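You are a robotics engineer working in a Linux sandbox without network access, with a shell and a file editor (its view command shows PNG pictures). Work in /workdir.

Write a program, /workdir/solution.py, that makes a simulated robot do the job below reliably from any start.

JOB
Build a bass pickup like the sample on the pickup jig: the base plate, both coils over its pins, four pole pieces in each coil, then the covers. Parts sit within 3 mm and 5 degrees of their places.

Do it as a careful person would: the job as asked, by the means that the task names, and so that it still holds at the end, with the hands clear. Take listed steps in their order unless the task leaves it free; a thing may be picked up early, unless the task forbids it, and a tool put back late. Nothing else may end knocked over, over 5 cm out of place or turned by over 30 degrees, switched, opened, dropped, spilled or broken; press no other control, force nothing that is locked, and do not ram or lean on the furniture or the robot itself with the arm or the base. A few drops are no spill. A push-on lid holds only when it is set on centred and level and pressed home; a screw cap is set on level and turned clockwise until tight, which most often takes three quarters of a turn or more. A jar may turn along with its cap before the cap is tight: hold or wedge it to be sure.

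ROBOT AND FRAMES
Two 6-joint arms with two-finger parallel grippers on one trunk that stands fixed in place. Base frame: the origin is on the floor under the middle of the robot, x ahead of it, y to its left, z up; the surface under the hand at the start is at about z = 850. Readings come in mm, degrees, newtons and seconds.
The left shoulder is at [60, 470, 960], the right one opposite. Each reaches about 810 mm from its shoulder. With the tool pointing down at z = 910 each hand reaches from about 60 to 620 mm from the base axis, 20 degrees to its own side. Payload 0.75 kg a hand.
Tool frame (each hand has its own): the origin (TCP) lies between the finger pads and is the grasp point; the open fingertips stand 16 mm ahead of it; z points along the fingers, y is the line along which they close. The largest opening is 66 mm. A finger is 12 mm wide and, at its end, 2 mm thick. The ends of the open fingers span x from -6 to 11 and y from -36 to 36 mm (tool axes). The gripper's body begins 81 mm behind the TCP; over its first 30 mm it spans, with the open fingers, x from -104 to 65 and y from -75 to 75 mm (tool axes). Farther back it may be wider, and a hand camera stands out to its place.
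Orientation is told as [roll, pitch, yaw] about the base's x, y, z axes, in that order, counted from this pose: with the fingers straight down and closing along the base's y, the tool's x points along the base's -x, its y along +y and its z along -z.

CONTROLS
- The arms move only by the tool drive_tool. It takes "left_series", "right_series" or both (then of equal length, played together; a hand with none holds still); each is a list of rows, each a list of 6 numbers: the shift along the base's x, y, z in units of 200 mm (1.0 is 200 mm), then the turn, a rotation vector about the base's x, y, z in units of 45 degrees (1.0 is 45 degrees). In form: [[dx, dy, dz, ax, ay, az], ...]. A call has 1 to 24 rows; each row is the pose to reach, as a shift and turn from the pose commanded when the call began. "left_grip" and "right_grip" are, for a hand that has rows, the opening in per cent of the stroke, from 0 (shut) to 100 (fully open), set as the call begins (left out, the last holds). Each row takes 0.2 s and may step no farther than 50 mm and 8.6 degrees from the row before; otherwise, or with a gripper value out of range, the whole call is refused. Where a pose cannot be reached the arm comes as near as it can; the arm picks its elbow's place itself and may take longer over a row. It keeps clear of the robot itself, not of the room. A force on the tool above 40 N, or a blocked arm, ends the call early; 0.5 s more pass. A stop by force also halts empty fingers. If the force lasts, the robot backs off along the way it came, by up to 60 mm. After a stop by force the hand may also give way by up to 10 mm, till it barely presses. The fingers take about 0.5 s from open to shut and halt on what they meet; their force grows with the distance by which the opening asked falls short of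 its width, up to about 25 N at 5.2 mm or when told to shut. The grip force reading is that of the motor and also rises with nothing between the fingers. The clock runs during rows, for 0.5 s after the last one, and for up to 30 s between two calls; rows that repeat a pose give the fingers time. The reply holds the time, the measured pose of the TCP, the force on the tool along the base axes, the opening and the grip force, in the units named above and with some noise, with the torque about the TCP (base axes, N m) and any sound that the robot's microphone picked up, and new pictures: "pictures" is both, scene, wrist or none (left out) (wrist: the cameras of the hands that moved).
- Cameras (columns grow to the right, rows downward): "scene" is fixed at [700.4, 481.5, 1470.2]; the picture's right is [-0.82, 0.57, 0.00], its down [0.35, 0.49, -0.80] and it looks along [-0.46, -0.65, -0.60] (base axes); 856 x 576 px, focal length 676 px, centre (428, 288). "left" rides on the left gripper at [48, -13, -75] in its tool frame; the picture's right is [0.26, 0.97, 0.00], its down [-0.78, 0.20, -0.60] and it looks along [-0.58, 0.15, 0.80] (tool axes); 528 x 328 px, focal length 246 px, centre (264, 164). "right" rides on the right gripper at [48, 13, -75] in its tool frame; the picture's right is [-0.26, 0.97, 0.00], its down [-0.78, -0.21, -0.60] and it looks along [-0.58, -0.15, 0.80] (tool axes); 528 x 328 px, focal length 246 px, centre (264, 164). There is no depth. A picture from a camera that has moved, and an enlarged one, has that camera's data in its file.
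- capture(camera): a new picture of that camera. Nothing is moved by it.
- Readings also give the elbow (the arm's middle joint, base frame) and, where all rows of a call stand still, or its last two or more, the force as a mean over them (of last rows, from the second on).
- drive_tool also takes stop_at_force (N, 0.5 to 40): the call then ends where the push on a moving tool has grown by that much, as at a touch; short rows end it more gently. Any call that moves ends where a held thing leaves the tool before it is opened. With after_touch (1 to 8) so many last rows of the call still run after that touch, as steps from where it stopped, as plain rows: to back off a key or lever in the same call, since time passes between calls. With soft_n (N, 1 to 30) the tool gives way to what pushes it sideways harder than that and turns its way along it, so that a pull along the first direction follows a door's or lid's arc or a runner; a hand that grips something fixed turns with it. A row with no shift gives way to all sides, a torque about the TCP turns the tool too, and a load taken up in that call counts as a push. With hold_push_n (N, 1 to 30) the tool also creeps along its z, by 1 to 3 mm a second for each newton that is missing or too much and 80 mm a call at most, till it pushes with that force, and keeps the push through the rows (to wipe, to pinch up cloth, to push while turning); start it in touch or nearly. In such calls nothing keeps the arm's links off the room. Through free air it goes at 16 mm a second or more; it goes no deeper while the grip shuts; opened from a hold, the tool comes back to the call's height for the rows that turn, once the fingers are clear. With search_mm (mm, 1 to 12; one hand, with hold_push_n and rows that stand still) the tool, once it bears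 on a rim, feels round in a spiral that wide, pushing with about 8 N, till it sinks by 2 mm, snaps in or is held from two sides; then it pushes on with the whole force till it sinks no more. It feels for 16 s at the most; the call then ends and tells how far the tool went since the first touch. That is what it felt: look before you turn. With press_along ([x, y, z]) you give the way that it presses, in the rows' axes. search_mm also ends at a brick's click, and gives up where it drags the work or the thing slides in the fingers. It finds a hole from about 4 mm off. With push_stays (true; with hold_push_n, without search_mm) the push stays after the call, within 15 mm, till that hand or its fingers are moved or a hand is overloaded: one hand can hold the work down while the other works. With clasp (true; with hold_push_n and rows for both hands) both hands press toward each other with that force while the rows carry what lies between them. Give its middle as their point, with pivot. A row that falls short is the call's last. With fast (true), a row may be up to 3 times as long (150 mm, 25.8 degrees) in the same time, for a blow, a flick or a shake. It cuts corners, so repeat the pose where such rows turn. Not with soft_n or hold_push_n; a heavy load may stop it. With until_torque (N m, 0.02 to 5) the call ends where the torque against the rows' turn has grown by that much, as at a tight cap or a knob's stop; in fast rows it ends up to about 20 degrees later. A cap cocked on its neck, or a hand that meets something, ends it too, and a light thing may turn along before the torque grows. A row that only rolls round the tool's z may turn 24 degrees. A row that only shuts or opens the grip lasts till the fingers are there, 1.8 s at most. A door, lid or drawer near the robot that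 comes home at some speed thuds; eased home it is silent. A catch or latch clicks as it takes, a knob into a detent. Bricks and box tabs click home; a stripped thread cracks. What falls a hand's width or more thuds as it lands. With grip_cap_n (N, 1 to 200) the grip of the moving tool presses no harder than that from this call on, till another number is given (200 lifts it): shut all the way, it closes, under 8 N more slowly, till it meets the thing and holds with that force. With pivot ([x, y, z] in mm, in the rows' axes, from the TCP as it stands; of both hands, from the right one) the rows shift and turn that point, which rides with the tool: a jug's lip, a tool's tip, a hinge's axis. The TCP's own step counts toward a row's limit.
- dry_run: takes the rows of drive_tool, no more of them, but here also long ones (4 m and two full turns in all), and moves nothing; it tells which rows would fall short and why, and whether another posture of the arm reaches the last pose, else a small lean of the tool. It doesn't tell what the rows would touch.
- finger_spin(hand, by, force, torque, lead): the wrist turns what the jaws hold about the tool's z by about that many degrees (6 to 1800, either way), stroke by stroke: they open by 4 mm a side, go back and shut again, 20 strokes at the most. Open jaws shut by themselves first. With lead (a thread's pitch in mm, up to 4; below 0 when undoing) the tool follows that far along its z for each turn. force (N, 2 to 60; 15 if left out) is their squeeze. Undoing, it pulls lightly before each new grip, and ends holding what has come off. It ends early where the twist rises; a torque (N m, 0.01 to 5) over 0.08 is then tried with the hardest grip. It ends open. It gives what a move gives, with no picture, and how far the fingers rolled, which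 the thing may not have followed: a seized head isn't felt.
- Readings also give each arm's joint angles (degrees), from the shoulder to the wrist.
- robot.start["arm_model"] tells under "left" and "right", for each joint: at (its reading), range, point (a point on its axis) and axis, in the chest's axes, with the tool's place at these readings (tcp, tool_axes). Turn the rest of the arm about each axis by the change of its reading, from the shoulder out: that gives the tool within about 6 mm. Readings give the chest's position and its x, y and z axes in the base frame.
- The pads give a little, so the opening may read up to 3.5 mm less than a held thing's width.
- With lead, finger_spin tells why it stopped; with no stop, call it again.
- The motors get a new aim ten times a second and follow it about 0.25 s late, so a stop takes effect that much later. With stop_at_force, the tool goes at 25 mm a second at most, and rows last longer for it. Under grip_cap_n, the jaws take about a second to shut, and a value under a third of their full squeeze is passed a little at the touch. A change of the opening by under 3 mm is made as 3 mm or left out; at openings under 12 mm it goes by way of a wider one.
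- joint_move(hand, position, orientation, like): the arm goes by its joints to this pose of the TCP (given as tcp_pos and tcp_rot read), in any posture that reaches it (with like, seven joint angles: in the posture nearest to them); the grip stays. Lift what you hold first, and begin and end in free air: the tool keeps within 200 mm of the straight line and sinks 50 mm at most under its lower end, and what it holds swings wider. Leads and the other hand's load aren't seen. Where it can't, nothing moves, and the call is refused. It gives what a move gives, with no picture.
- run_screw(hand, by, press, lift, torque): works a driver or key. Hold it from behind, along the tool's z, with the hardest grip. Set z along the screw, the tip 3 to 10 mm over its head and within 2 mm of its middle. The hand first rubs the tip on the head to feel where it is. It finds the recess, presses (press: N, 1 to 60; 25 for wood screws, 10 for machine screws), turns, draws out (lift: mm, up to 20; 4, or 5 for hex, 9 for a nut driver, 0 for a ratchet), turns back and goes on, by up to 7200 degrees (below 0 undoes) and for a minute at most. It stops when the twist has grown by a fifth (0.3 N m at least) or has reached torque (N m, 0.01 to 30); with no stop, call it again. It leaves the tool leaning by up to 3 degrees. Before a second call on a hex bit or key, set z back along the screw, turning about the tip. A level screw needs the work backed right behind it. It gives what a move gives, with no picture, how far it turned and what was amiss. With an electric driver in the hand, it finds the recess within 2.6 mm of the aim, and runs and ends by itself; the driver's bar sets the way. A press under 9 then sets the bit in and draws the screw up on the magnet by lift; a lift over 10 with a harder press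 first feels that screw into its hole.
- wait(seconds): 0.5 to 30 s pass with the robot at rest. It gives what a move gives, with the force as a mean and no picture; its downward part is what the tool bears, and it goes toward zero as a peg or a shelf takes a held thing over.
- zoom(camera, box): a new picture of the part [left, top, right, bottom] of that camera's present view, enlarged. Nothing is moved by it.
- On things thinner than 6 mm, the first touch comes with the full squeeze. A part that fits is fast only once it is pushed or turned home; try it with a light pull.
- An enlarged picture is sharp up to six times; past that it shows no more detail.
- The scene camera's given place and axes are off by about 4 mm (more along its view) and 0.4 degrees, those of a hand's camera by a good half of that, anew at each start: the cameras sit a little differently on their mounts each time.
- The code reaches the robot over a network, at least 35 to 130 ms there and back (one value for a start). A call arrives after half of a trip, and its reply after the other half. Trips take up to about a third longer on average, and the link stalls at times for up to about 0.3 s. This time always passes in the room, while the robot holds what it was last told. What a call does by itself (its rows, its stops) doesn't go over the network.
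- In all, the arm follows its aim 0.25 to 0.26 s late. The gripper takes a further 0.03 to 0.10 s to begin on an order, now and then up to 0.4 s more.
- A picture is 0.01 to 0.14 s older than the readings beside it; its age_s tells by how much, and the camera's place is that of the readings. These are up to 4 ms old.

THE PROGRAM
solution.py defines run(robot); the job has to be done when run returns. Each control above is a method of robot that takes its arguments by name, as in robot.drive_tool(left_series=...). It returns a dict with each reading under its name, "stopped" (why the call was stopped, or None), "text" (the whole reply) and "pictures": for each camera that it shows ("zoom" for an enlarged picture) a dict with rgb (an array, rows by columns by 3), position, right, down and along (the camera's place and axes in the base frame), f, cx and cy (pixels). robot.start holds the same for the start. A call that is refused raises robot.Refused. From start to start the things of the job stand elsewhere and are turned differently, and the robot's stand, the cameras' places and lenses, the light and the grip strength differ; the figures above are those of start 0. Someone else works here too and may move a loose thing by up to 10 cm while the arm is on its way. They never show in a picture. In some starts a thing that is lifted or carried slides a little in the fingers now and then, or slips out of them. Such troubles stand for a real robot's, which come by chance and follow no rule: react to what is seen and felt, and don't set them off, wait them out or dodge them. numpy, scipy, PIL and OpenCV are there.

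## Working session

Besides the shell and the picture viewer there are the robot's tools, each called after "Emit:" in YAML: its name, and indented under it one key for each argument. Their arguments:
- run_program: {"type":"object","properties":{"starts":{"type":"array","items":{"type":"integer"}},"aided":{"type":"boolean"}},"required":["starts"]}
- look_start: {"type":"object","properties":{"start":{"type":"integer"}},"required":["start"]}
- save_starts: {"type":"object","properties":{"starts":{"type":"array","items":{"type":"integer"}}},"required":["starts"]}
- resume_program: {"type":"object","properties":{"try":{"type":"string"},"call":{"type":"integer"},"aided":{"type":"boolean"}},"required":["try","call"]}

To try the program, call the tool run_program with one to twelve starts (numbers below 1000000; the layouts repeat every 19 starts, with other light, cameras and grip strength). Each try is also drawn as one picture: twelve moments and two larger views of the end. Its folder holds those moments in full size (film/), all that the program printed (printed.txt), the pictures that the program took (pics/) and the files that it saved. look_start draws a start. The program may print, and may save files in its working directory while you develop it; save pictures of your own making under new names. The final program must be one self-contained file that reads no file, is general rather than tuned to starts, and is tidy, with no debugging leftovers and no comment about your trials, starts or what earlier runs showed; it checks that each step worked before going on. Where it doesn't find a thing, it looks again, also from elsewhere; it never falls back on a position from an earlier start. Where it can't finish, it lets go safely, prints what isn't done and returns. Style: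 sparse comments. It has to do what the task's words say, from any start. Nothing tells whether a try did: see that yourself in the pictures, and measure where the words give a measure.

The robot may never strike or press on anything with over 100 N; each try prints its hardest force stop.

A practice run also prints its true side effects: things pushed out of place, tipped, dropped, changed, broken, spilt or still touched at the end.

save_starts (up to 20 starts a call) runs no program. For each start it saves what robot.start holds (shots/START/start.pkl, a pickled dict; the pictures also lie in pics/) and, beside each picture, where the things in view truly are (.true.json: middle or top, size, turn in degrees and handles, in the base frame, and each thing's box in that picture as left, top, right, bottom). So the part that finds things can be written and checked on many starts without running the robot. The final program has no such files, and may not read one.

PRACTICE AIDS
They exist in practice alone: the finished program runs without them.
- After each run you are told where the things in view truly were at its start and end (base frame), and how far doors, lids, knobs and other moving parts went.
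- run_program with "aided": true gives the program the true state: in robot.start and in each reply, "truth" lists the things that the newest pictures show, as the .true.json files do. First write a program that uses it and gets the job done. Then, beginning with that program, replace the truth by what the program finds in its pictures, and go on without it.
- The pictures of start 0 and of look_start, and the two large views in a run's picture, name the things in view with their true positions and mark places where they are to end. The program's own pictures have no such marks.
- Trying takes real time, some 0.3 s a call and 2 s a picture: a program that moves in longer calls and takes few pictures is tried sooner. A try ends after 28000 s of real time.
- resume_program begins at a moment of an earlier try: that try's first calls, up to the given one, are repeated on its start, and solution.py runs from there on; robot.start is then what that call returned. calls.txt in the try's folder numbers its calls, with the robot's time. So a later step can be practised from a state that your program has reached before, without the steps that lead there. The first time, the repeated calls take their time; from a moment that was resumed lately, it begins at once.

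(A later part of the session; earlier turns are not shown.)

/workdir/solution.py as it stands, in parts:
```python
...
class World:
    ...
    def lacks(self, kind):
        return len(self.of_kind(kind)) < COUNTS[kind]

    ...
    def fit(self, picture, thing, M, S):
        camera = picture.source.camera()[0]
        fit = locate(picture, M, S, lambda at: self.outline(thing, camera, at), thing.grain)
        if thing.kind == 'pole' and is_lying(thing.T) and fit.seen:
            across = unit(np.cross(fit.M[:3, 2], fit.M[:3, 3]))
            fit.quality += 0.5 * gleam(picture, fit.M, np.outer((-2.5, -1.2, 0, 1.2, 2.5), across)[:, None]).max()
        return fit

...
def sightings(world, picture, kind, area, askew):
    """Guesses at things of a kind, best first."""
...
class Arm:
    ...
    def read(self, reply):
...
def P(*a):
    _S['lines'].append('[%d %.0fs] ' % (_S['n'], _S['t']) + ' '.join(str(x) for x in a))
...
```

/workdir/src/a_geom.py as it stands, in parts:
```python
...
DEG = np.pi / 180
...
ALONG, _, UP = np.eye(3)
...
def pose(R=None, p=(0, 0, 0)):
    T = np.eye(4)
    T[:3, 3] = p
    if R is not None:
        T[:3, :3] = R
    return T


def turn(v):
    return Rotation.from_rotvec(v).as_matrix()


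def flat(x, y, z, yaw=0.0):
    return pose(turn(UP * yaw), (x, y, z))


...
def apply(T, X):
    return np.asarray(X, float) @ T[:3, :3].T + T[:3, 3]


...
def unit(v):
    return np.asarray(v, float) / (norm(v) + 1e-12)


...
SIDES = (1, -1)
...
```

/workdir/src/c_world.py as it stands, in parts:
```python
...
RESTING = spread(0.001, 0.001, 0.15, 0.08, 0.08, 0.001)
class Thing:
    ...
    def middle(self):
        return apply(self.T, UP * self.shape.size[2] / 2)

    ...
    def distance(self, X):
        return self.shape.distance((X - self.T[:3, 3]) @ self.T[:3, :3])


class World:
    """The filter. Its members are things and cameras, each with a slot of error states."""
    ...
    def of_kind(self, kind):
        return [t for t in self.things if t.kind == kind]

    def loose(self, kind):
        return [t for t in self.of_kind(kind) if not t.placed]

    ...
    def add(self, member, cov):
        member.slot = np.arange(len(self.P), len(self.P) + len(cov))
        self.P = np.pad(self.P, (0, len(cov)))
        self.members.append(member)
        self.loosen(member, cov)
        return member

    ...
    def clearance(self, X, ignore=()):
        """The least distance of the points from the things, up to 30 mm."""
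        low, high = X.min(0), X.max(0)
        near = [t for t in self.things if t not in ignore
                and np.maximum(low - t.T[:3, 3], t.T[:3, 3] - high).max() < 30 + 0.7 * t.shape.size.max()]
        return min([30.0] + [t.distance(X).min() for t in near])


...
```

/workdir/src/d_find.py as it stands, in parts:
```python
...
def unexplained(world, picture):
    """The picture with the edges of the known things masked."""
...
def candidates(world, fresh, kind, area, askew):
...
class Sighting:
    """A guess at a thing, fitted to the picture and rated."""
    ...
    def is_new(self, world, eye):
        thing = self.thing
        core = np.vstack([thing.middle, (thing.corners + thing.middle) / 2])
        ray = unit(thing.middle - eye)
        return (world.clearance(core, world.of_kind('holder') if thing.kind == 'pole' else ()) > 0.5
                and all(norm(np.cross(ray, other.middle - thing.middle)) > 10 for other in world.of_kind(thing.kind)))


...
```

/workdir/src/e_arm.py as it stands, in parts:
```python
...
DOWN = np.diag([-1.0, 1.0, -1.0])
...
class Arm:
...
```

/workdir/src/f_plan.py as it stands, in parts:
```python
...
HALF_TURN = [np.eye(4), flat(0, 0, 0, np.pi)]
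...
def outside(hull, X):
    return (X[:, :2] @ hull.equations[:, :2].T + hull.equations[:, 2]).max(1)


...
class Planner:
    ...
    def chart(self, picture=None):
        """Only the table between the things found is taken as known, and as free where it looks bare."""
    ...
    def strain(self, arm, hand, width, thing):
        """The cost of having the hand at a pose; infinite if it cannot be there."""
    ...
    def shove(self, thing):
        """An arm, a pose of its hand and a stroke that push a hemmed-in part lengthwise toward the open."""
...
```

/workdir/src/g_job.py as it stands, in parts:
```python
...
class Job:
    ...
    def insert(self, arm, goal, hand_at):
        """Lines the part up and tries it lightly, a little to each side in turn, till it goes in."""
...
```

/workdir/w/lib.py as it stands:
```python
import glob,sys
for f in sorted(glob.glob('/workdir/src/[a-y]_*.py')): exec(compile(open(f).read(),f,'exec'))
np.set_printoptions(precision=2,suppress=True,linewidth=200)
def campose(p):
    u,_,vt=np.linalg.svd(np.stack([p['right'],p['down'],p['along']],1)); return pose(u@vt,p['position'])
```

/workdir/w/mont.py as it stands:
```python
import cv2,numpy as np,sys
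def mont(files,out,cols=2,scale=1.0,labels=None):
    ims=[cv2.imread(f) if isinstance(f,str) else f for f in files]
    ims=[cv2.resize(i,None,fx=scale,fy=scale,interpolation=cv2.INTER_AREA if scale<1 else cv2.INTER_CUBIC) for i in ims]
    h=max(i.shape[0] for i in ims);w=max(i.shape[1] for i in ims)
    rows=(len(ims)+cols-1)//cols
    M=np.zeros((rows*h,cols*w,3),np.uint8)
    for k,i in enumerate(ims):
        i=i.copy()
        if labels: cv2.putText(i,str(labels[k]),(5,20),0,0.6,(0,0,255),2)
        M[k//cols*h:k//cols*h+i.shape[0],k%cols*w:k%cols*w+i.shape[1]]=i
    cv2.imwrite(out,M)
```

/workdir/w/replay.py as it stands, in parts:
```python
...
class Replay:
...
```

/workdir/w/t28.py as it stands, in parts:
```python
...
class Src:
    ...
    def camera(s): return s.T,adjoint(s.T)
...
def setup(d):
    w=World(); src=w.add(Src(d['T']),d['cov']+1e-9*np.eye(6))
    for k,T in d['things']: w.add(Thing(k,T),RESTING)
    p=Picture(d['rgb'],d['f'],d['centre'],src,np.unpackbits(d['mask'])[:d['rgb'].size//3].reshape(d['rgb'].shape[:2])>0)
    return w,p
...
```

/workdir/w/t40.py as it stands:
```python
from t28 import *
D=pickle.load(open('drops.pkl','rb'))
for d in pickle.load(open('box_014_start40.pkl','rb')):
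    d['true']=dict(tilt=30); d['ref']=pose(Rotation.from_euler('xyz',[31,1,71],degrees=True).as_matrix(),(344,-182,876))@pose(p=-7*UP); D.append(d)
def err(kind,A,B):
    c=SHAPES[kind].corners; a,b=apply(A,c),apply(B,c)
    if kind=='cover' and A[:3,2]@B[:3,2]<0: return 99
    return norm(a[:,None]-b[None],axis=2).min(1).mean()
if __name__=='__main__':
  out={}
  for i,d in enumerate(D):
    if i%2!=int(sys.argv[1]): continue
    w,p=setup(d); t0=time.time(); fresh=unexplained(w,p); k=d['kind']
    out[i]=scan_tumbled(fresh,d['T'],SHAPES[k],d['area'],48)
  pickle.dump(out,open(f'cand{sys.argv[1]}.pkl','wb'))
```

```bash
cd /workdir; cat w/replay.py; echo ------; cat w/t46.py; echo -----; cat src/a_geom.py | sed -n 95,235p
```

```text
import pickle,glob,cv2,numpy as np,os,sys
class End(BaseException): pass
class Replay:
    class Refused(Exception): pass
    def __init__(s,run):
        s.L=pickle.load(open(f'/workdir/runs/{run}/log.pkl','rb')); s.i=0; d=f'/workdir/runs/{run}/pics'
        s.F=sorted((f for f in glob.glob(d+'/*.png') if not os.path.basename(f).startswith('000_')),key=lambda f:int(os.path.basename(f).split('_')[0]))
        s.start=dict(s.L[0][2]); s.start['pictures']={k:dict(v,rgb=cv2.imread(f'{d}/000_{k}.png')[:,:,::-1].copy()) for k,v in s.start['cams'].items()}
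    def __getattr__(s,name):
        def call(**kw):
            s.i+=1
            if s.i>=len(s.L): raise End()
            n,k,r=s.L[s.i]
            if n!=name: print('diverged at',s.i,n,name); raise End()
            if 'refused' in r: raise s.Refused(r['refused'])
            r=dict(r,text=''); r['pictures']={c:dict(v,rgb=cv2.imread(s.F.pop(0))[:,:,::-1].copy()) for c,v in r['cams'].items()}
            return r
        return call
def program(run):
    src=open(f'/workdir/runs/{run}/solution.py').read().split('# ======== development')[0]; G={'__name__':'prog'}; exec(compile(src,'prog','exec'),G); return G
------
from t44 import *
def why(pl,thing):
    w=pl.world; length, body = thing.T[:3,0], thing.body; o=[]
    wall = min((t for t in w.things if t is not thing), key=lambda t: t.distance(body).min()); axis=wall.T[:3,0]
    for sign in SIDES:
        way = sign * unit(axis * [1, 1, 0]); o.append(str([round(w.clearance(body + way * d, [thing])) for d in range(0,170,20)]))
        behind = thing.middle - way * (10 + ((thing.middle - body) @ way).max())
        o.append('%.0f'%min(pl.strain(arm,flat(*behind + dz * UP, np.arctan2(way[1], way[0])) @ S @ pose(turn(ALONG * roll * DEG) @ DOWN),0,thing) for arm, dz, roll, S in itertools.product(pl.arms, (-2.5, 3), (0, 20, -20), HALF_TURN)))
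    return wall.kind+' '+' '.join(o)
rng=np.random.default_rng(int(sys.argv[1])); n=dict(route=0,shove=0,none=0)
for trial in range(55):
    d=D[rng.integers(78)]; w,pl,arms=world_of(d); k=rng.choice(['coil','cover']); s=w.of_kind(rng.choice(['sample','jig','holder']))[0]
    for _ in range(400):
        roll=rng.choice([0,90,180]) if k=='cover' else rng.choice([0,90]); R=turn(UP*rng.normal(0,0.1))@turn(ALONG*roll*DEG); t=Thing(k,s.T@pose(R,(rng.uniform(-80,80),rng.choice([-1,1])*rng.uniform(40,75),0)))
        t.T=raised(t.T,TABLE-t.corners[:,2].min()); g=w.clearance(t.body)
        if 0<g<3 and outside(pl.bench,t.middle[None])[0]<10: break
    else: continue
    w.add(t,RESTING); pl.chart(); goal=Goal(k,flat(30,-17,3),w.of_kind('plate')[0])
    if pl.route(t,goal)[1]: r='route'
    else: r='shove' if pl.shove(t) else 'none'
    n[r]+=1
    if r=='none': print(k,s.kind,roll,t.middle.round(),apply(inv(s.T),t.middle).round(),why(pl,t))
print(n)
-----

def is_lying(T):
    return abs(T[2, 2]) < 0.7


def unit(v):
    return np.asarray(v, float) / (norm(v) + 1e-12)


def spread(*sigmas):
    """Covariance of a twist from three lengths and three angles in degrees."""
    return np.diag(np.square(np.array(sigmas) * [1, 1, 1, DEG, DEG, DEG]))


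# ---------------------------------------------------------------- shapes
# An edge is a row of point, tangent and the normal of a face that has to be in view.
# Each shape has its origin in the middle of its underside and its length along x.

def line(a, b, n, face=UP):
    a, b = np.array(a, float), np.array(b, float)
    s = (np.arange(n)[:, None] + 0.75) / (n + 0.5)
    return np.hstack([a + s * (b - a), np.tile(np.r_[unit(b - a), face], (n, 1))])


def arc(x, y, z, r, n, middle=0.0, width=2 * np.pi, face=UP):
    a = middle + width * ((np.arange(n) + 0.5) / n - 0.5)
    out = np.stack([np.cos(a), np.sin(a), 0 * a], 1)
    return np.hstack([out * r + [x, y, z], np.cross(UP, out), np.tile(face, (n, 1))])


class Shape:
    def __init__(self, boxes, circles=(), step=2.5):
        """boxes: x, y, length, width, bottom, top; circles: x, y, z, radius, points."""
        edges = [arc(*c) for c in circles]
        for x, y, length, width, bottom, top in boxes:
            corners = np.array([(-1, -1), (1, -1), (1, 1), (-1, 1)]) * [length / 2, width / 2] + [x, y]
            for a, b in zip(corners, np.roll(corners, -1, 0)):
                n = int(norm(b - a) / step)
                edges += [line([*a, top], [*b, top], n),
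                          line([*a, bottom], [*b, bottom], n // 2, np.cross(unit([*(b - a), 0]), UP))]
        self.rows = np.vstack(edges)
        self.low = np.array([(x - l / 2, y - w / 2, z) for x, y, l, w, z, _ in boxes])
        self.high = np.array([(x + l / 2, y + w / 2, z) for x, y, l, w, _, z in boxes])
        self.size = self.high.max(0) * [2, 2, 1]
        self.corners = np.array(list(itertools.product((-0.5, 0.5), (-0.5, 0.5), (0, 1)))) * self.size
        sideways = np.c_[np.cross(self.rows[:, 3:6], UP)[:, :2] * 0.6, np.full(len(self.rows), -0.1)]
        inner = [self.distance(self.rows[:, :3] + sideways * [s, s, 1]) < 0 for s in (1, -1)]
        on_circle = np.arange(len(self.rows)) < sum(c[4] for c in circles)
        self.rows = self.rows[on_circle | ~(inner[0] & inner[1]) | (self.rows[:, 8] < 0.5)]

    def distance(self, X):
        outside = np.maximum(self.low - X[:, None], X[:, None] - self.high)
        return (norm(np.maximum(outside, 0), axis=2) + np.minimum(outside.max(2), 0)).min(1)

    def in_view(self, eye):
        return self.visible(self.rows, eye)

    def visible(self, edges, eye):
        rays = eye - edges[:, :3]
        edges = edges[(rays * edges[:, 6:]).sum(1) > 0.15 * norm(rays, axis=1)]
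        return edges[~self.hides(eye, edges[:, :3])]

    def hides(self, eye, X):
        rays = (X - eye)[:, None] + 1e-9
        a, b = (self.low + 0.3 - eye) / rays, (self.high - 0.3 - eye) / rays
        enter, leave = np.minimum(a, b).max(2), np.maximum(a, b).min(2)
        return ((enter < leave) & (enter < 1) & (leave > 0)).any(1)


class Block(Shape):
    """A box with holes through it, which may be seen from any side. It has a band round it or is hollow below."""

    def __init__(self, length, width, height, circles, band=(), wall=0.0):
        super().__init__([(0, 0, length, width, 0, height)], circles)
        ring = self.corners[[0, 4, 6, 2]]
        frame, marks = [line(a, a + height * UP, 6) for a in ring], [arc(*c, face=0.4 * UP) for c in circles]
        marks += [arc(x, y, height - wall if wall else 0, r, n, face=-0.4 * UP) for x, y, _, r, n in circles]
        for a, b in zip(ring, np.roll(ring, -1, 0)):
            n = int(norm(b - a) / 2.5)
            frame += [line(a + z * UP, b + z * UP, n // 2 if band else n) for z in (0, height)]
            marks += [line(a + z * UP, b + z * UP, n, np.cross(unit(b - a), UP)) for z in band]
            marks += [line(a - wall * np.sign(a), b - wall * np.sign(b), n, -UP)] * bool(wall)
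        self.frame, self.marks, self.shell = np.vstack(frame), np.vstack(marks), self
        tilts = [*itertools.product(range(0, 181 if wall else 91, 18), range(-40, 41, 20)), (0, 90)]
        self.tumbles = Rotation.from_euler('xyz', [(*t, yaw) for t in tilts for yaw in range(0, 360, 6)], degrees=True).as_matrix()
        if wall:
            self.shell = Shape([(0, 0, length, width, height - wall, height)]
                               + [((length - wall) / 2 * s, 0, wall, width, 0, height) for s in SIDES]
                               + [(0, (width - wall) / 2 * s, length, wall, 0, height) for s in SIDES])

    def all_in_view(self, eye):
        self.frame[:, 6:] = unit(eye)
        return self.shell.visible(np.vstack([self.frame, self.marks]), eye)


class Rod(Shape):
    """A chamfered cylinder, whose outline depends on where it is seen from."""

    def __init__(self, radius, length, chamfer):
        self.radius, self.length, self.chamfer = radius, length, chamfer
        super().__init__([(0, 0, 2 * radius, 2 * radius, 0, length)])

    def distance(self, X):
        outside = np.c_[norm(X[:, :2], axis=1) - self.radius, np.abs(X[:, 2] - self.length / 2) - self.length / 2]
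        return norm(np.maximum(outside, 0), axis=1) + np.minimum(outside.max(1), 0)

    def in_view(self, eye):
        r, c = self.radius, self.chamfer
        near, far, out = (self.length, 0, 1) if eye[2] > self.length / 2 else (0, self.length, -1)
        face, toward = unit(eye), np.arctan2(eye[1], eye[0])
        side = r * np.array([-np.sin(toward), np.cos(toward)])
        steep = abs(eye[2] - near) / norm(eye - UP * near)
        rows = [line([*s, near - out * c], [*s, far + out * c], 12, face) for s in (side, -side)]
        rows.append(arc(0, 0, far + out * c, r, 8, toward, 2.6, face))
        if steep > 0.3:
            rows.append(arc(0, 0, near, r - c, 20, face=face))
        rows.append(arc(0, 0, near - out * c, r, 12, toward, 2 * np.pi if steep > 0.8 else 3.4, face))
        return np.vstack(rows)


SIDES = (1, -1)
BLOCKS = ('coil', 'cover')
WIDTHS = {'plate': 34.0, 'coil': 24.0, 'cover': 30.0, 'pole': 8.0}
BORES = (-18, -6, 6, 18)
SOCKETS = [(x, y) for x in (-60, -20, 20, 60) for y in (-20, 20)]
SOCKET_FLOOR = 8.0
REST_HEIGHT = 13.0
SHAPES = {
    'jig': Shape([(0, 0, 190, 85, 0, 12)] + [(40.2 * s, -17 * s, 80, 22, 12, 20) for s in SIDES],
                 [c for s in SIDES for c in ((73 * s, 26 * s, 12, 4, 10), (73 * s, -17 * s, 27.2, 2, 8))], 4.5),
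    'plate': Shape([(37 * s, -17 * s, 86, 33.6, 0, 3) for s in SIDES] + [(0, 0, 32, 20, 0, 3)],
                   [(73 * s, -17 * s, 3, 2.65, 12) for s in SIDES], 3.5),
    'rest': Shape([(0, 0, 150, 60, 0, 6)] + [(40 * s, -17 * s, 48, 18, 6, 13) for s in SIDES], step=4),
    'holder': Shape([(0, 0, 160, 70, 0, 14)], [(x, y, 14, 4.75, 10) for x, y in SOCKETS], 4.5),
    'coil': Block(62, 24, 14, [(x, 0, 14, 4.35, 16) for x in BORES] + [(27 * s, 0, 14, 1.85, 8) for s in SIDES], (1.4, 12.6)),
    'cover': Block(68, 30, 16.3, [(x, 0, 16.3, 4.8, 16) for x in BORES], wall=2.2),
    'pole': Rod(4.0, 19.0, 0.9),
    'sample': Shape([(0, 0, 170, 75, 0, 8), (0, 39.5, 100, 3, 0, 55)] + [(37 * s, -17 * s, 86, 33.6, 8, 11) for s in SIDES]
                    + [(30 * s, -17 * s, 68, 30, 11, 27.3) for s in SIDES],
                    [(30 * s + x, -17 * s, 27.3, 4.8, 14) for s in SIDES for x in BORES], 3.5),
}
```

```bash
cd /workdir/w; cat > t50.py <<'EOF'
# replay a run up to the first failed shove / given call and dump the job for study with the current source
import sys,pickle
from replay import *
def state(run, upto):
    src=open(f'/workdir/runs/{run}/solution.py').read()
    G={'__name__':'prog'}; exec(compile(src,'prog','exec'),G)
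    G['_S']['draw']=False
    r=Replay(run); r.L=r.L[:upto+1]
    spy=G['_Spy'](r)
    try: G['_plain_run'](spy)
    except End: pass
    job=G['_S']['job']
    return G,job
if __name__=='__main__':
    run,upto=sys.argv[1],int(sys.argv[2])
    G,job=state(run,upto)
    print(G['_S']['n'], G['_S']['lines'][-2:])
    d=dict(things=[(t.kind,t.T,t.placed) for t in job.world.things], outlines=job.planner.outlines, rough=job.planner.roughness, start=job.arms[0].robot.start, errors={a.side:a.errors for a in job.arms})
    pickle.dump(d,open(f'/workdir/w/state_{run}_{upto}.pkl','wb'))
EOF
export OMP_NUM_THREADS=1 OPENBLAS_NUM_THREADS=1
(time python3 t50.py 017_start63 201) 2>&1 | cut -c1-250 & (time python3 t50.py 017_start66 168) 2>&1 | cut -c1-250; wait; cat t44.py | head -30
```

```text
Trying again: the coil is not in the fingers
Trying again: the coil is not in the fingers
201 ['[199 200s]       move r [ 418.5 -128.2  890.2] miss [ 0.2  0.2 -0.3] off 0.3 F [0.3, 0.1, -3.7] w 31.4', '[200 200s]       move r [ 418.5 -128.2  902.2] miss [-0.  -0.6 -0. ] off 0.6 F [2.1, 1.4, -3.1] w 31.4']

real	0m26.939s
user	0m23.897s
sys	0m2.505s
Trying again: the coil is not in the fingers
Trying again: the coil is not in the fingers
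168 ['[166 184s]       move r [404.6 -15.1 890.4] miss [-0.1 -1.  -1.3] off 1.0 F [1.6, 1.7, -2.2] w 31.3', '[167 185s]       move r [404.6 -15.1 902.4] miss [-0.  -0.6 -0.1] off 0.6 F [0.7, 1.7, -3.7] w 31.3']

real	0m38.332s
user	0m34.806s
sys	0m3.007s
from t40 import *
import pickle,re
class R: pass
def world_of(d):
    run=d.get('run','014_start40')
    L=pickle.load(open(f'/workdir/runs/{run}/log.pkl','rb'))
    w,p=setup(d); r=R(); r.start=dict(L[0][2]); r.start['pictures']=r.start['cams']
    arms=[Arm(r,w,s) for s in ('right','left')]; pl=Planner(w,arms)
    for l in open(f'/workdir/runs/{run}/trace.txt'):
        m=re.search(r'known (\w+) \[(.*)\] yaw (\S+)',l)
        if m: pl.outlines=np.vstack([pl.outlines,Thing(m[1],flat(*map(float,m[2].split()),float(m[3])*DEG)).corners[:,:2]])
    pl.chart(); pl.roughness=np.zeros(ground_grid(BENCH,0,2).shape[:2])
    return w,pl,arms
if __name__=='__main__':
 for i in map(int,sys.argv[1:]):
    d=D[i]; w,pl,arms=world_of(d)
    k=d['kind']; t=w.add(Thing(k,d["ref"]),RESTING); pl.chart(); goal=Goal(k,flat(30,-17,3),w.of_kind('plate')[0]); s='%d %s %s:'%(i,k,t.middle.round())
    for step in range(5):
        t0=time.time(); c,arm,stop=pl.route(t,goal)
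        if arm is None: s+=' INF %.0fs'%(time.time()-t0); break
        _,g,src,op=pl.plan(arm,t,stop,t.T); h=src@g
        s+='  [%s %.1f %s l%.0f r%.0f -> %s %.0fs]'%(top_side(t.T).astype(int),c,arm.side[0],np.arccos(-h[2,2])/DEG,np.arcsin(h[2,1])/DEG,'goal' if stop is goal else stop.T[:2,3].round(),time.time()-t0)
        if stop is goal: break
        t.T=stop.T
    print(s,flush=True)
```

```bash
cd /workdir/w; head -12 t40.py; cat > t51.py <<'EOF'
import sys,pickle,glob,time
exec(''.join(open(f).read() for f in sorted(glob.glob('/workdir/src/[a-y]_*.py'))))
np.set_printoptions(precision=1,suppress=True,linewidth=200)
class R: pass
def load(f):
    d=pickle.load(open(f,'rb')); w=World(); r=R(); r.start=d['start']
    arms=[Arm(r,w,s) for s in ('right','left')]
    for k,T,p in d['things']: t=w.add(Thing(k,T),RESTING); t.placed=p
    pl=Planner(w,arms); pl.outlines=d['outlines']; pl.chart(); pl.roughness=d['rough']
    return w,pl,arms
if __name__=='__main__':
  for f in sys.argv[1:]:
    w,pl,arms=load(f); jig=w.of_kind('jig')[0]
    for t in w.things:
        if t.kind!='pole': print(t.kind,t.placed,apply(inv(jig.T),t.middle).round(), end='; ')
    print()
    thing=w.loose('coil')[0]
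    length, body = thing.T[:3,0], thing.body
    wall = min((t for t in w.things if t is not thing), key=lambda t: t.distance(body).min()); axis=wall.T[:3,0]
    for sign in SIDES:
        way = sign * unit(axis * [1, 1, 0]); print(wall.kind,way,[(round(w.clearance(body + way * d, [thing])),round(outside(pl.bench,thing.middle[None]+way*d)[0])) for d in range(0,190,20)])
        behind = thing.middle - way * (10 + ((thing.middle - body) @ way).max())
        print([round(min(pl.strain(arm,flat(*behind +way*k+ dz * UP, np.arctan2(way[1], way[0])) @ S @ pose(turn(ALONG * roll * DEG) @ DOWN),0,thing) for arm, dz, roll, S in itertools.product(pl.arms, (-2.5, 3), (0, 20, -20), HALF_TURN)),1) for k in (0,12,24,40)])
    print(pl.shove(thing) is not None)
EOF
python3 t51.py state_017_start63_201.pkl state_017_start66_168.pkl
```

```text
from t28 import *
D=pickle.load(open('drops.pkl','rb'))
for d in pickle.load(open('box_014_start40.pkl','rb')):
    d['true']=dict(tilt=30); d['ref']=pose(Rotation.from_euler('xyz',[31,1,71],degrees=True).as_matrix(),(344,-182,876))@pose(p=-7*UP); D.append(d)
def err(kind,A,B):
    c=SHAPES[kind].corners; a,b=apply(A,c),apply(B,c)
    if kind=='cover' and A[:3,2]@B[:3,2]<0: return 99
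    return norm(a[:,None]-b[None],axis=2).min(1).mean()
if __name__=='__main__':
  out={}
  for i,d in enumerate(D):
    if i%2!=int(sys.argv[1]): continue
jig False [ 0. -0. 10.]; sample False [  -0. -126.   27.]; holder False [215. -90.   7.]; rest False [208.  16.   6.]; cover False [-174.  -32.    8.]; cover False [48. 77.  8.]; plate True [-0.  0. 21.]; coil False [-31. -59.   6.]; coil False [-30.  17.  30.]; 
jig [-0.  1.  0.] [(4, -108), (4, -108), (4, -108), (4, -108), (4, -108), (4, -108), (4, -106), (-5, -102), (-7, -98), (-7, -95)]
[np.float64(0.1), np.float64(0.1), np.float64(0.1), np.float64(0.2)]
jig [ 0. -1. -0.] [(4, -108), (4, -108), (4, -108), (4, -103), (4, -96), (1, -90), (-2, -83), (-4, -73), (-5, -60), (-4, -47)]
[np.float64(1.1), np.float64(1.1), np.float64(0.9), np.float64(0.3)]
False
jig False [ 0.  0. 10.]; sample False [   0. -126.   27.]; holder False [216. -91.   7.]; rest False [211.  38.   6.]; cover False [-299. -111.    8.]; cover False [-145.  -69.    8.]; plate True [ 0. -0. 21.]; coil False [ 23. -57.   6.]; coil False [ 30. -17.  30.]; 
jig [-0.  1. -0.] [(0, -117), (0, -115), (0, -113), (2, -111), (1, -108), (-7, -106), (-7, -104), (-7, -102), (-7, -99), (-7, -97)]
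[np.float64(0.8), np.float64(1.4), np.float64(1.9), np.float64(2.5)]
jig [ 0. -1.  0.] [(0, -117), (0, -119), (0, -120), (0, -122), (0, -124), (0, -126), (-7, -128), (-7, -128), (-7, -128), (-7, -119)]
[np.float64(2.4), np.float64(2.9), np.float64(3.1), np.float64(2.4)]
False
```

```bash
cd /workdir/w; cat t28.py | head -30; cat t27.py | head -40; ls *.pkl
```

```text
from lib import *
import pickle,time
class Src:
    def __init__(s,T): s.T=T
    def camera(s): return s.T,adjoint(s.T)
    def nudge(s,x): s.T=s.T@twist(x)
def setup(d):
    w=World(); src=w.add(Src(d['T']),d['cov']+1e-9*np.eye(6))
    for k,T in d['things']: w.add(Thing(k,T),RESTING)
    p=Picture(d['rgb'],d['f'],d['centre'],src,np.unpackbits(d['mask'])[:d['rgb'].size//3].reshape(d['rgb'].shape[:2])>0)
    return w,p
if __name__=='__main__':
  false=[]
  for d in pickle.load(open('det_012_start4.pkl','rb')):
    w,p=setup(d); t0=time.time(); fresh=unexplained(w,p); area=BENCH if d['scene'] else d['area']
    true=np.array([437,22] if d['n']<756 else [417,53]); o=[]
    for T in scan_rods(fresh,d['T'],LYING,gleam,area,30 if d['scene'] else 4):
        T=supported(w,Thing('pole',T),d['T'][:3,3]); s=Sighting(w,fresh,'pole',T); m=s.thing.middle
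        r=(gleam(fresh,inv(d['T'])@T)[0],gleam(fresh,s.fit.M)[0],s.merit,s.fit.quality)
        if norm(m[:2]-true)<9: o.append('(%d,%d) g %.2f %.2f lik %.2f q %.2f shift %.1f'%(*m[:2],*r,norm((s.T-T)[:3,3])))
        else: false.append((*r,*m[:2],d['n']))
    if o: print(d['n'],'scene' if d['scene'] else '','%.1fs'%(time.time()-t0),*o[:1])
  false=np.array(false); print(false[np.argsort(-false[:,0]-false[:,2])[:10]])
from replay import *
for run in sys.argv[1:]:
    G=program(run); D=[]; f=G['detect']
    def g(world,picture,kind,area=G['BENCH'],askew=False,**kw):
        if kind=='pole' and world.lacks(kind):
            T,moves=picture.source.camera(); A=G['adjoint'](np.linalg.inv(T))@moves; s=picture.source.slot
            scene=picture.source.__class__.__name__=='Scene'
            if not(scene and (not askew or sum(d['scene'] for d in D)>=3)):
              D.append(dict(run=run,n=rb.i,rgb=picture.rgb,f=picture.f,centre=picture.centre,mask=np.packbits(picture.mask),T=T.copy(),cov=A@world.P[np.ix_(s,s)]@A.T,things=[(t.kind,t.T.copy()) for t in world.things],area=area,scene=scene))
        return f(world,picture,kind,area,askew,**kw)
    G['detect']=g
    rb=Replay(run)
    try: G['run'](rb)
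    except End: print('ended early')
    pickle.dump(D,open(f'det_{run}.pkl','wb')); print(run,len(D),flush=True)
box_014_start40.pkl
cal1.pkl
cal2.pkl
cand0.pkl
cand1.pkl
det_012_start4.pkl
det_012_start8.pkl
drops.pkl
held_012_start0.pkl
held_012_start13.pkl
held_012_start6.pkl
held_012_start8.pkl
held_012_start9.pkl
inhand.pkl
plate_013_start20.pkl
plate_013_start21.pkl
plate_013_start22.pkl
plate_013_start24.pkl
plate_013_start26.pkl
plate_013_start29.pkl
plate_013_start30.pkl
plate_013_start31.pkl
plate_013_start33.pkl
plate_013_start34.pkl
plate_013_start36.pkl
plate_013_start37.pkl
sight0.pkl
sight1.pkl
state_017_start63_201.pkl
state_017_start66_168.pkl
```

```bash
cd /workdir/w; cat > t52.py <<'EOF'
# dump every askew detection of a kind, with the truth, from replayed runs
from replay import *
kind,limit=sys.argv[1],int(sys.argv[2]); D=[]
for run in sys.argv[3:]:
    G={'__name__':'prog'}; exec(compile(open(f'/workdir/runs/{run}/solution.py').read(),'prog','exec'),G); G['_S']['draw']=False
    f=G['detect']
    def g(world,picture,k,area=G['BENCH'],askew=False,**kw):
        if k==kind and world.lacks(k) and askew and world.falls:
            T,moves=picture.source.camera(); A=G['adjoint'](np.linalg.inv(T))@moves; s=picture.source.slot
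            tr=[t for t in G['_S']['truth'] if k in t['name'] and 'rest' not in t['name'] and 'holder' not in t['name']]
            D.append(dict(run=run,n=rb.i,kind=k,rgb=picture.rgb,f=picture.f,centre=picture.centre,mask=np.packbits(picture.mask),T=T.copy(),cov=A@world.P[np.ix_(s,s)]@A.T,things=[(t.kind,t.T.copy()) for t in world.things],area=area,falls=list(world.falls),true=tr))
        return f(world,picture,k,area,askew,**kw)
    G['detect']=g
    rb=Replay(run); rb.L=rb.L[:limit]
    try: G['_plain_run'](G['_Spy'](rb))
    except End: pass
    print(run,len(D),flush=True)
pickle.dump(D,open(f'fallen_{kind}_{sys.argv[3]}.pkl','wb'))
EOF
export OMP_NUM_THREADS=1 OPENBLAS_NUM_THREADS=1
python3 t52.py plate 100 017_start55 017_start58 017_start59 2>&1 | grep -v Trying & python3 t52.py plate 85 017_start60 017_start62 017_start64 2>&1 | grep -v Trying; wait
cat > t53.py <<'EOF'
from t28 import *
D=pickle.load(open('fallen_plate_017_start55.pkl','rb'))+pickle.load(open('fallen_plate_017_start60.pkl','rb'))
if __name__=='__main__':
 for i,d in enumerate(D):
    w,p=setup(d); w.falls=d['falls']; t0=time.time(); S=sightings(w,p,'plate',d['area'],True); t=d['true'][0]
    print(i,d['run'][-2:],d['n'],'true z %d tilt %d |'%(t['centre'][2],t['tilt']),' '.join('[z%.0f t%.0f q%.2f m%.2f]'%(s.T[2,3]+1.5,np.arccos(s.T[2,2])/DEG,s.fit.quality,s.merit) for s in S[:4]),'%.0fs'%(time.time()-t0))
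EOF
python3 t53.py
```

```text
017_start60 1
017_start62 2
017_start64 5
Stopped: no plate is within reach
Not done: 1 of 1 plate parts are not in place.
Not done: 2 of 2 coil parts are not in place.
Not done: 2 of 2 cover parts are not in place.
Not done: 8 of 8 pole parts are not in place.
017_start55 6
017_start58 9
017_start59 10
0 55 59 true z 862 tilt 10 | [z848 t0 q0.44 m0.44] 1s
1 55 62 true z 862 tilt 10 | [z854 t0 q0.51 m0.51] [z868 t2 q0.41 m0.31] [z872 t1 q0.39 m0.29] 1s
2 55 65 true z 862 tilt 10 | [z852 t0 q0.46 m0.46] [z852 t0 q0.29 m0.29] 1s
3 55 68 true z 862 tilt 10 | [z850 t0 q0.45 m0.45] [z858 t0 q0.20 m0.20] 1s
4 55 71 true z 862 tilt 10 | [z854 t0 q0.52 m0.52] [z868 t2 q0.41 m0.31] 1s
5 55 74 true z 862 tilt 10 | [z851 t0 q0.47 m0.47] [z850 t0 q0.30 m0.30] 1s
6 58 62 true z 867 tilt 5 | [z865 t0 q0.59 m0.59] 1s
7 58 79 true z 867 tilt 5 | [z865 t0 q0.42 m0.42] [z866 t0 q0.24 m0.24] 1s
8 58 89 true z 867 tilt 5 | [z864 t0 q0.51 m0.51] [z866 t0 q0.29 m0.29] [z857 t12 q0.31 m0.21] 1s
9 59 61 true z 866 tilt 6 | [z866 t0 q0.52 m0.52] [z844 t0 q0.26 m0.26] [z870 t0 q0.24 m0.24] [z873 t15 q0.32 m0.22] 1s
10 60 81 true z 868 tilt 0 | [z866 t0 q0.60 m0.60] [z865 t1 q0.60 m0.50] [z866 t0 q0.34 m0.34] [z867 t0 q0.27 m0.27] 1s
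11 62 59 true z 877 tilt 17 | [z873 t14 q0.67 m0.57] 1s
12 64 61 true z 866 tilt 6 | [z858 t0 q0.51 m0.51] [z863 t5 q0.56 m0.46] [z857 t0 q0.29 m0.29] [z864 t0 q0.28 m0.28] 1s
13 64 71 true z 866 tilt 6 | [z859 t0 q0.52 m0.52] [z863 t5 q0.59 m0.49] [z858 t0 q0.28 m0.28] 1s
14 64 81 true z 866 tilt 6 | [z864 t0 q0.48 m0.48] [z864 t5 q0.58 m0.48] [z853 t0 q0.29 m0.29] [z863 t0 q0.28 m0.28] 1s
```

```bash
cd /workdir/w; sed -n 1,175p ../src/b_vis.py
```

```text
# ---------------------------------------------------------------- pictures

class Picture:
    def __init__(self, rgb, f, centre, source, mask=None):
        self.rgb, self.f, self.centre, self.source = rgb, float(f), np.array(centre, float), source
        self.size = np.array(rgb.shape[1::-1])
        self.mask = np.zeros(rgb.shape[:2], bool) if mask is None else mask
        self.cache = {}

    @classmethod
    def of(cls, shot, source):
        return cls(np.asarray(shot['rgb'], np.uint8), shot['f'], (shot['cx'] - 0.5, shot['cy'] - 0.5), source)

    def pixels(self, X):
        return X[..., :2] * (self.f / np.maximum(X[..., 2:], 1.0)) + self.centre.astype(X.dtype)

    def shows(self, uv, margin=3):
        ok = ((uv > margin) & (uv < self.size - 1 - margin)).all(-1)
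        ok[ok] = ~self.mask[uv[ok][:, 1].astype(int), uv[ok][:, 0].astype(int)]
        return ok

    def around(self, uv, margin):
        a = np.clip(uv.min(0) - margin, 0, self.size - 16).astype(int)
        b = np.clip(uv.max(0) + margin, a + 16, self.size).astype(int)
        window = np.s_[a[1]:b[1], a[0]:b[0]]
        return Picture(self.rgb[window], self.f, self.centre - a, self.source, self.mask[window])

    def masked(self, mask):
        return Picture(self.rgb, self.f, self.centre, self.source, mask > 0)

    def soft(self, sigma):
        if sigma not in self.cache:
            self.cache[sigma] = cv2.GaussianBlur(self.rgb.astype(np.float32), (0, 0), sigma)
        return self.cache[sigma]

    def whiteness(self, sigma):
        sigma = usual_blur(sigma)
        if ('white', sigma) not in self.cache:
            self.cache['white', sigma] = cv2.GaussianBlur(self.rgb.min(2).astype(np.float32), (0, 0), sigma) * ~self.mask
        return self.cache['white', sigma]

    def grain(self, sigma):
        """Edge directions as cosine and sine of the doubled angle, scaled by local prominence."""
        sigma = usual_blur(sigma)
        if ('grain', sigma) not in self.cache:
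            gx, gy = (cv2.Sobel(self.soft(sigma), cv2.CV_32F, *d) * (sigma / 8) for d in ((1, 0), (0, 1)))
            energy = (gx * gx + gy * gy).sum(2) * ~self.mask
            weight = ~self.mask / (energy + cv2.GaussianBlur(energy, (0, 0), 3 * sigma) + 3)
            both = [(gy * gy - gx * gx).sum(2) * weight, -2 * (gx * gy).sum(2) * weight]
            self.cache['grain', sigma] = np.dstack(both).astype(np.float32)
        return self.cache['grain', sigma]

    def project(self, M, edges):
        """Camera points, pixels and pixel tangents of edges at the pose M in the camera's frame."""
        X = apply(M, edges[:, :3])
        uv = self.pixels(X)
        along = self.pixels(X + 0.1 * edges[:, 3:6] @ M[:3, :3].T) - uv
        return X, uv, along / (norm(along, axis=1, keepdims=True) + 1e-9)

    def agreement(self, uv, along, sigma):
        """For each row of pixel sets, how well edges with the given tangents show there."""
        doubled = np.stack([along[:, 0] ** 2 - along[:, 1] ** 2, 2 * along[:, 0] * along[:, 1]], 1)
        return sample(self.grain(sigma), uv).reshape(len(uv), -1) @ doubled.ravel() / len(along)

    def nearest_edges(self, uv, along, radius):
        """Offsets along the normals to the most likely edge; NaN where there is none."""
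        normal = along[:, ::-1] * [1, -1]
        steps = np.arange(-radius - 1, radius + 2)
        grid = uv[:, None] + steps[:, None] * normal[:, None]
        image = self.soft(0.8 if radius < 7 else 1.4)
        profile = sum(sample(image, grid + k * along[:, None]) for k in (-1.5, 0, 1.5))
        slope = norm(profile[:, 2:] - profile[:, :-2], axis=2) / 6
        slope *= sample((~self.mask).astype(np.float32), grid)[:, 1:-1] > 0.99
        a, b, c = slope[:, :-2], slope[:, 1:-1], slope[:, 2:]
        peaks = b * ((b >= a) & (b > c) & (b > 2) & (a * c > 0))
        best = np.argmax(np.sqrt(peaks) * np.exp(-(steps[2:-2] / radius) ** 2), 1)
        at = np.arange(len(uv)), best
        offset = steps[2:-2][best] + 0.5 * (a[at] - c[at]) / np.minimum(a[at] - 2 * b[at] + c[at], -1e-6)
        return np.where(peaks[at] > 0, offset, np.nan), normal


def usual_blur(sigma):
    return 1.25 ** round(np.log(max(sigma, 0.8)) / np.log(1.25))


def sample(image, uv):
    return cv2.remap(image, uv.astype(np.float32), None, cv2.INTER_LINEAR)


def pixel_jacobian(picture, M, edges, X, normal):
    a = picture.f / X[:, 2:] * np.c_[normal, -(normal * X[:, :2]).sum(1) / X[:, 2]] @ M[:3, :3]
    return np.c_[a, np.cross(edges[:, :3], a)]


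class Fit:
    """A pose in a camera's frame, with the quadratic form of what the edges say about it."""

    def __init__(self, M, quality=0.0, seen=0, H=None, b=None):
        self.M, self.quality, self.seen, self.H, self.b = M, quality, seen, H, b


def refine(picture, M, prior, S, outline, radius):
    """Pulls the edges onto the picture, from M, under the prior pose with covariance S."""
    stiffness = inv(S)
    for reach in np.geomspace(max(radius, 3), 3, 4).round().astype(int):
        edges = outline(M)
        _, uv, along = picture.project(M, edges)
        keep = picture.shows(uv)
        if keep.sum() < 12:
            return Fit(M)
        edges, uv, along = edges[keep], uv[keep], along[keep]
        offset, normal = picture.nearest_edges(uv, along, reach)
        found = np.isfinite(offset)
        target = uv + np.nan_to_num(offset)[:, None] * normal
        for scale in (0.5, 0.3, 0.22, 0.22):
            X = apply(M, edges[:, :3])
            miss = ((target - picture.pixels(X)) * normal).sum(1)
            J = pixel_jacobian(picture, M, edges, X, normal)
            weight = found / (1 + (miss / (scale * reach)) ** 2) ** 2 * (4 / reach) ** 2
            H, b = J.T @ (J * weight[:, None]), J.T @ (weight * miss)
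            step = np.linalg.solve(H + stiffness, b - stiffness @ untwist(inv(prior) @ M))
            M = M @ twist(step)
    _, uv, along = picture.project(M, edges)
    quality = picture.agreement(uv[None], along, 0.12 * picture.f / norm(M[:3, 3]))[0]
    return Fit(M, quality, len(edges), H, b - H @ step)


def locate(picture, prior, S, outline, step):
    """Tries many poses drawn from the prior on blurred edges and refines the best few."""
    edges = outline(prior)
    if len(edges) < 12:
        return Fit(prior)
    X, uv, along = picture.project(prior, edges)
    step *= picture.f / norm(X.mean(0))
    root = np.linalg.cholesky(S)
    J = pixel_jacobian(picture, prior, edges, X, along[:, ::-1] * [1, -1]) @ root
    widths = np.linalg.svd(J, compute_uv=False) / np.sqrt(len(edges))
    picture = picture.around(uv, 20 + 6 * norm(widths))
    if widths[0] < 0.5 * step:
        return refine(picture, prior, prior, S, outline, 3 + 4 * widths[0])
    count = int(min(30000, 60 * np.prod(np.maximum(1, 2 * widths / step))))
    draws = np.random.default_rng(0).normal(0, 1.25, (count, 6))
    draws[0] = 0
    few = np.linspace(0, len(edges) - 1, min(len(edges), 110)).astype(int)
    X, moves = X[few].astype(np.float32), (draws @ root.T).astype(np.float32)
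    levers = np.stack([np.broadcast_to(e, (len(few), 3)) for e in np.eye(3)]
                      + [np.cross(e, edges[few, :3]) for e in np.eye(3)]) @ prior[:3, :3].T
    levers = levers.reshape(6, -1).astype(np.float32)
    scores = np.concatenate([
        picture.agreement(picture.pixels(X + (part @ levers).reshape(len(part), -1, 3)), along[few], 0.8 * step)
        for part in np.array_split(moves, 1 + count // 4000)]) - 0.002 * (draws ** 2).sum(1)
    fits = []
    for _ in range(1 + min(6, count // 300)):
        best = np.argmax(scores)
        fit = refine(picture, prior @ twist(moves[best].astype(float)), prior, S, outline, 2.5 * step)
        miss = np.linalg.solve(root, untwist(inv(prior) @ fit.M))
        fits.append((fit.quality * min(1, fit.seen / (0.6 * max(picture.shows(picture.project(prior, edges)[1]).sum(), 1)))
                     - 0.002 * miss @ miss, len(fits), fit))
        scores[norm((draws - draws[best]) @ np.linalg.qr(J)[1].T, axis=1) < 0.8 * step * np.sqrt(len(edges))] = -9
    return max(fits)[2]


def peaks(scores, count, gap):
    """Row and column of the highest separate peaks."""
    scores, found = scores.copy(), []
    for _ in range(count):
        row, column = np.unravel_index(np.argmax(scores), scores.shape)
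        found.append((row, column))
        cv2.circle(scores, (int(column), int(row)), gap, -9, -1)
    return found


def ground_grid(area, z, step):
```

```bash
cd /workdir; python3 - <<'EOF'
import sys; sys.path.insert(0,'w')
from mont import mont
mont(['runs/017_start55/v0059.jpg','runs/017_start55/v0062.jpg','runs/017_start58/v0062.jpg','runs/017_start58/v0079.jpg'],'w/m.png',2,0.7,[55,55,58,58])
EOF
```

```text
(no output)
```

View /workdir/w/m.png

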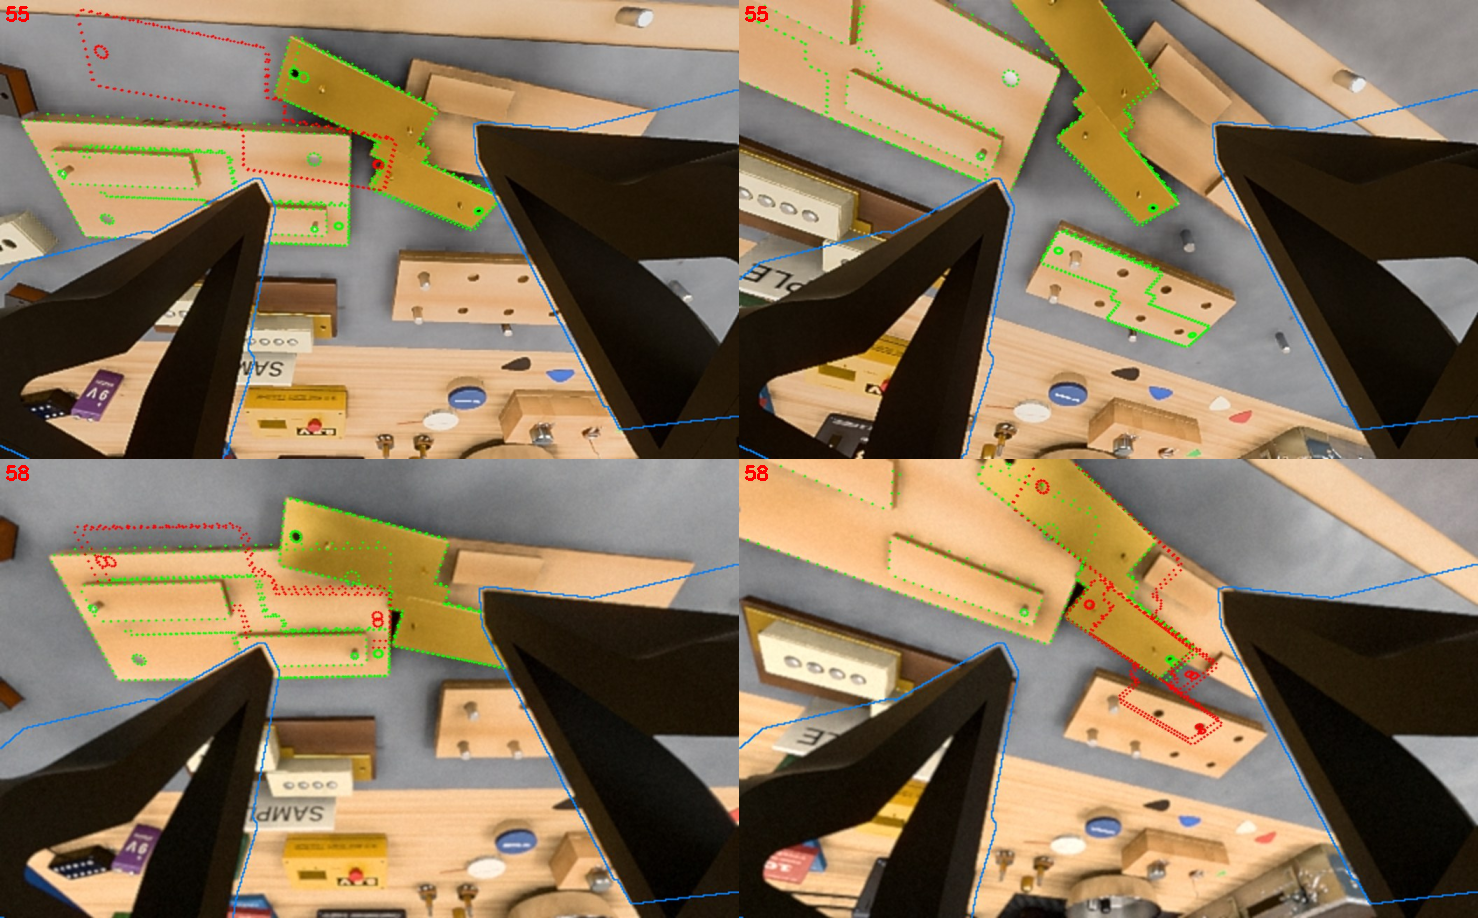

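```bash
cd /workdir/w; sed -n 1,95p ../src/a_geom.py | grep -n -A3 -E 'def (is_askew|is_tumbled|top_side|withdrawn)'; cat ed.py; cat lib.py | head; cat > t54.py <<'EOF'
from t53 import *
for i,d in enumerate(D):
    w,p=setup(d); w.falls=d['falls']; t=d['true'][0]; fresh=unexplained(w,p); eye=d['T'][:3,3]
    F=sorted([Sighting(w,p,'plate',T,True) for T in candidates(w,fresh,'plate',d['area'],True)],key=lambda s:-s.merit)
    s=F[0]; a=Sighting(w,p,'plate',s.thing.T,True,True); b=Sighting(w,p,'plate',a.thing.T,True,True)
    print(i,d['run'][-2:],d['n'],'true z %d tilt %d |'%(t['centre'][2],t['tilt']),' '.join('[z%.0f t%.0f q%.2f %s]'%(s.T[2,3]+1.5,np.arccos(s.T[2,2])/DEG,s.fit.quality,s.is_new(w,eye)) for s in (s,a,b)))
EOF
python3 t54.py
```

```text
52:def withdrawn(hand, distance):
53-    """The hand moved upward in the plane between its fingers."""
54-    return pose(p=distance * unit(UP - hand[:3, 1] * hand[2, 1])) @ hand
55-
--
83:def top_side(T):
84-    """The frame's own direction that points up the most."""
85-    return np.sign(T[2, :3]) * (np.arange(3) == np.argmax(np.abs(T[2, :3])))
86-
--
88:def is_askew(T):
89-    return np.abs(T[2, :3]).max() < 0.99
90-
91-
92:def is_tumbled(kind, T):
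93-    return kind in BLOCKS and top_side(T)[2] < 1
94-
95-
def sub(f,a,b):
    f='/workdir/src/'+f
    s=open(f).read(); assert s.count(a)==1,(f,a,s.count(a)); open(f,'w').write(s.replace(a,b))
def between(f,a,b,new):
    f='/workdir/src/'+f
    s=open(f).read(); assert s.count(a)==1,(f,a,s.count(a)); i=s.index(a); j=s.index(b,i+1) if b else len(s); open(f,'w').write(s[:i]+new+s[j:])
import glob,sys
for f in sorted(glob.glob('/workdir/src/[a-y]_*.py')): exec(compile(open(f).read(),f,'exec'))
np.set_printoptions(precision=2,suppress=True,linewidth=200)
def campose(p):
    u,_,vt=np.linalg.svd(np.stack([p['right'],p['down'],p['along']],1)); return pose(u@vt,p['position'])
0 55 59 true z 862 tilt 10 | [z848 t0 q0.44 True] [z859 t9 q0.60 False] [z859 t9 q0.60 False]
1 55 62 true z 862 tilt 10 | [z854 t0 q0.51 True] [z860 t10 q0.61 False] [z860 t10 q0.61 False]
2 55 65 true z 862 tilt 10 | [z852 t0 q0.46 True] [z859 t10 q0.61 False] [z859 t10 q0.61 False]
3 55 68 true z 862 tilt 10 | [z850 t0 q0.45 True] [z859 t10 q0.61 False] [z859 t10 q0.61 False]
4 55 71 true z 862 tilt 10 | [z854 t0 q0.52 True] [z860 t10 q0.61 False] [z860 t10 q0.61 False]
5 55 74 true z 862 tilt 10 | [z851 t0 q0.47 True] [z860 t10 q0.60 False] [z860 t10 q0.60 False]
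6 58 62 true z 867 tilt 5 | [z865 t0 q0.59 True] [z865 t4 q0.60 False] [z865 t4 q0.60 False]
7 58 79 true z 867 tilt 5 | [z865 t0 q0.42 True] [z865 t5 q0.54 False] [z866 t5 q0.53 False]
8 58 89 true z 867 tilt 5 | [z864 t0 q0.51 True] [z864 t5 q0.57 False] [z864 t5 q0.57 False]
9 59 61 true z 866 tilt 6 | [z866 t0 q0.52 True] [z863 t6 q0.60 False] [z862 t6 q0.60 False]
10 60 81 true z 868 tilt 0 | [z866 t0 q0.60 True] [z865 t1 q0.60 True] [z865 t1 q0.60 True]
11 62 59 true z 877 tilt 17 | [z874 t0 q0.43 False] [z873 t14 q0.67 True] [z873 t15 q0.66 True]
12 64 61 true z 866 tilt 6 | [z858 t0 q0.51 True] [z863 t5 q0.56 True] [z863 t5 q0.56 True]
13 64 71 true z 866 tilt 6 | [z859 t0 q0.52 True] [z863 t5 q0.59 True] [z863 t5 q0.59 True]
14 64 81 true z 866 tilt 6 | [z864 t0 q0.48 True] [z864 t5 q0.58 True] [z864 t5 q0.58 True]
```

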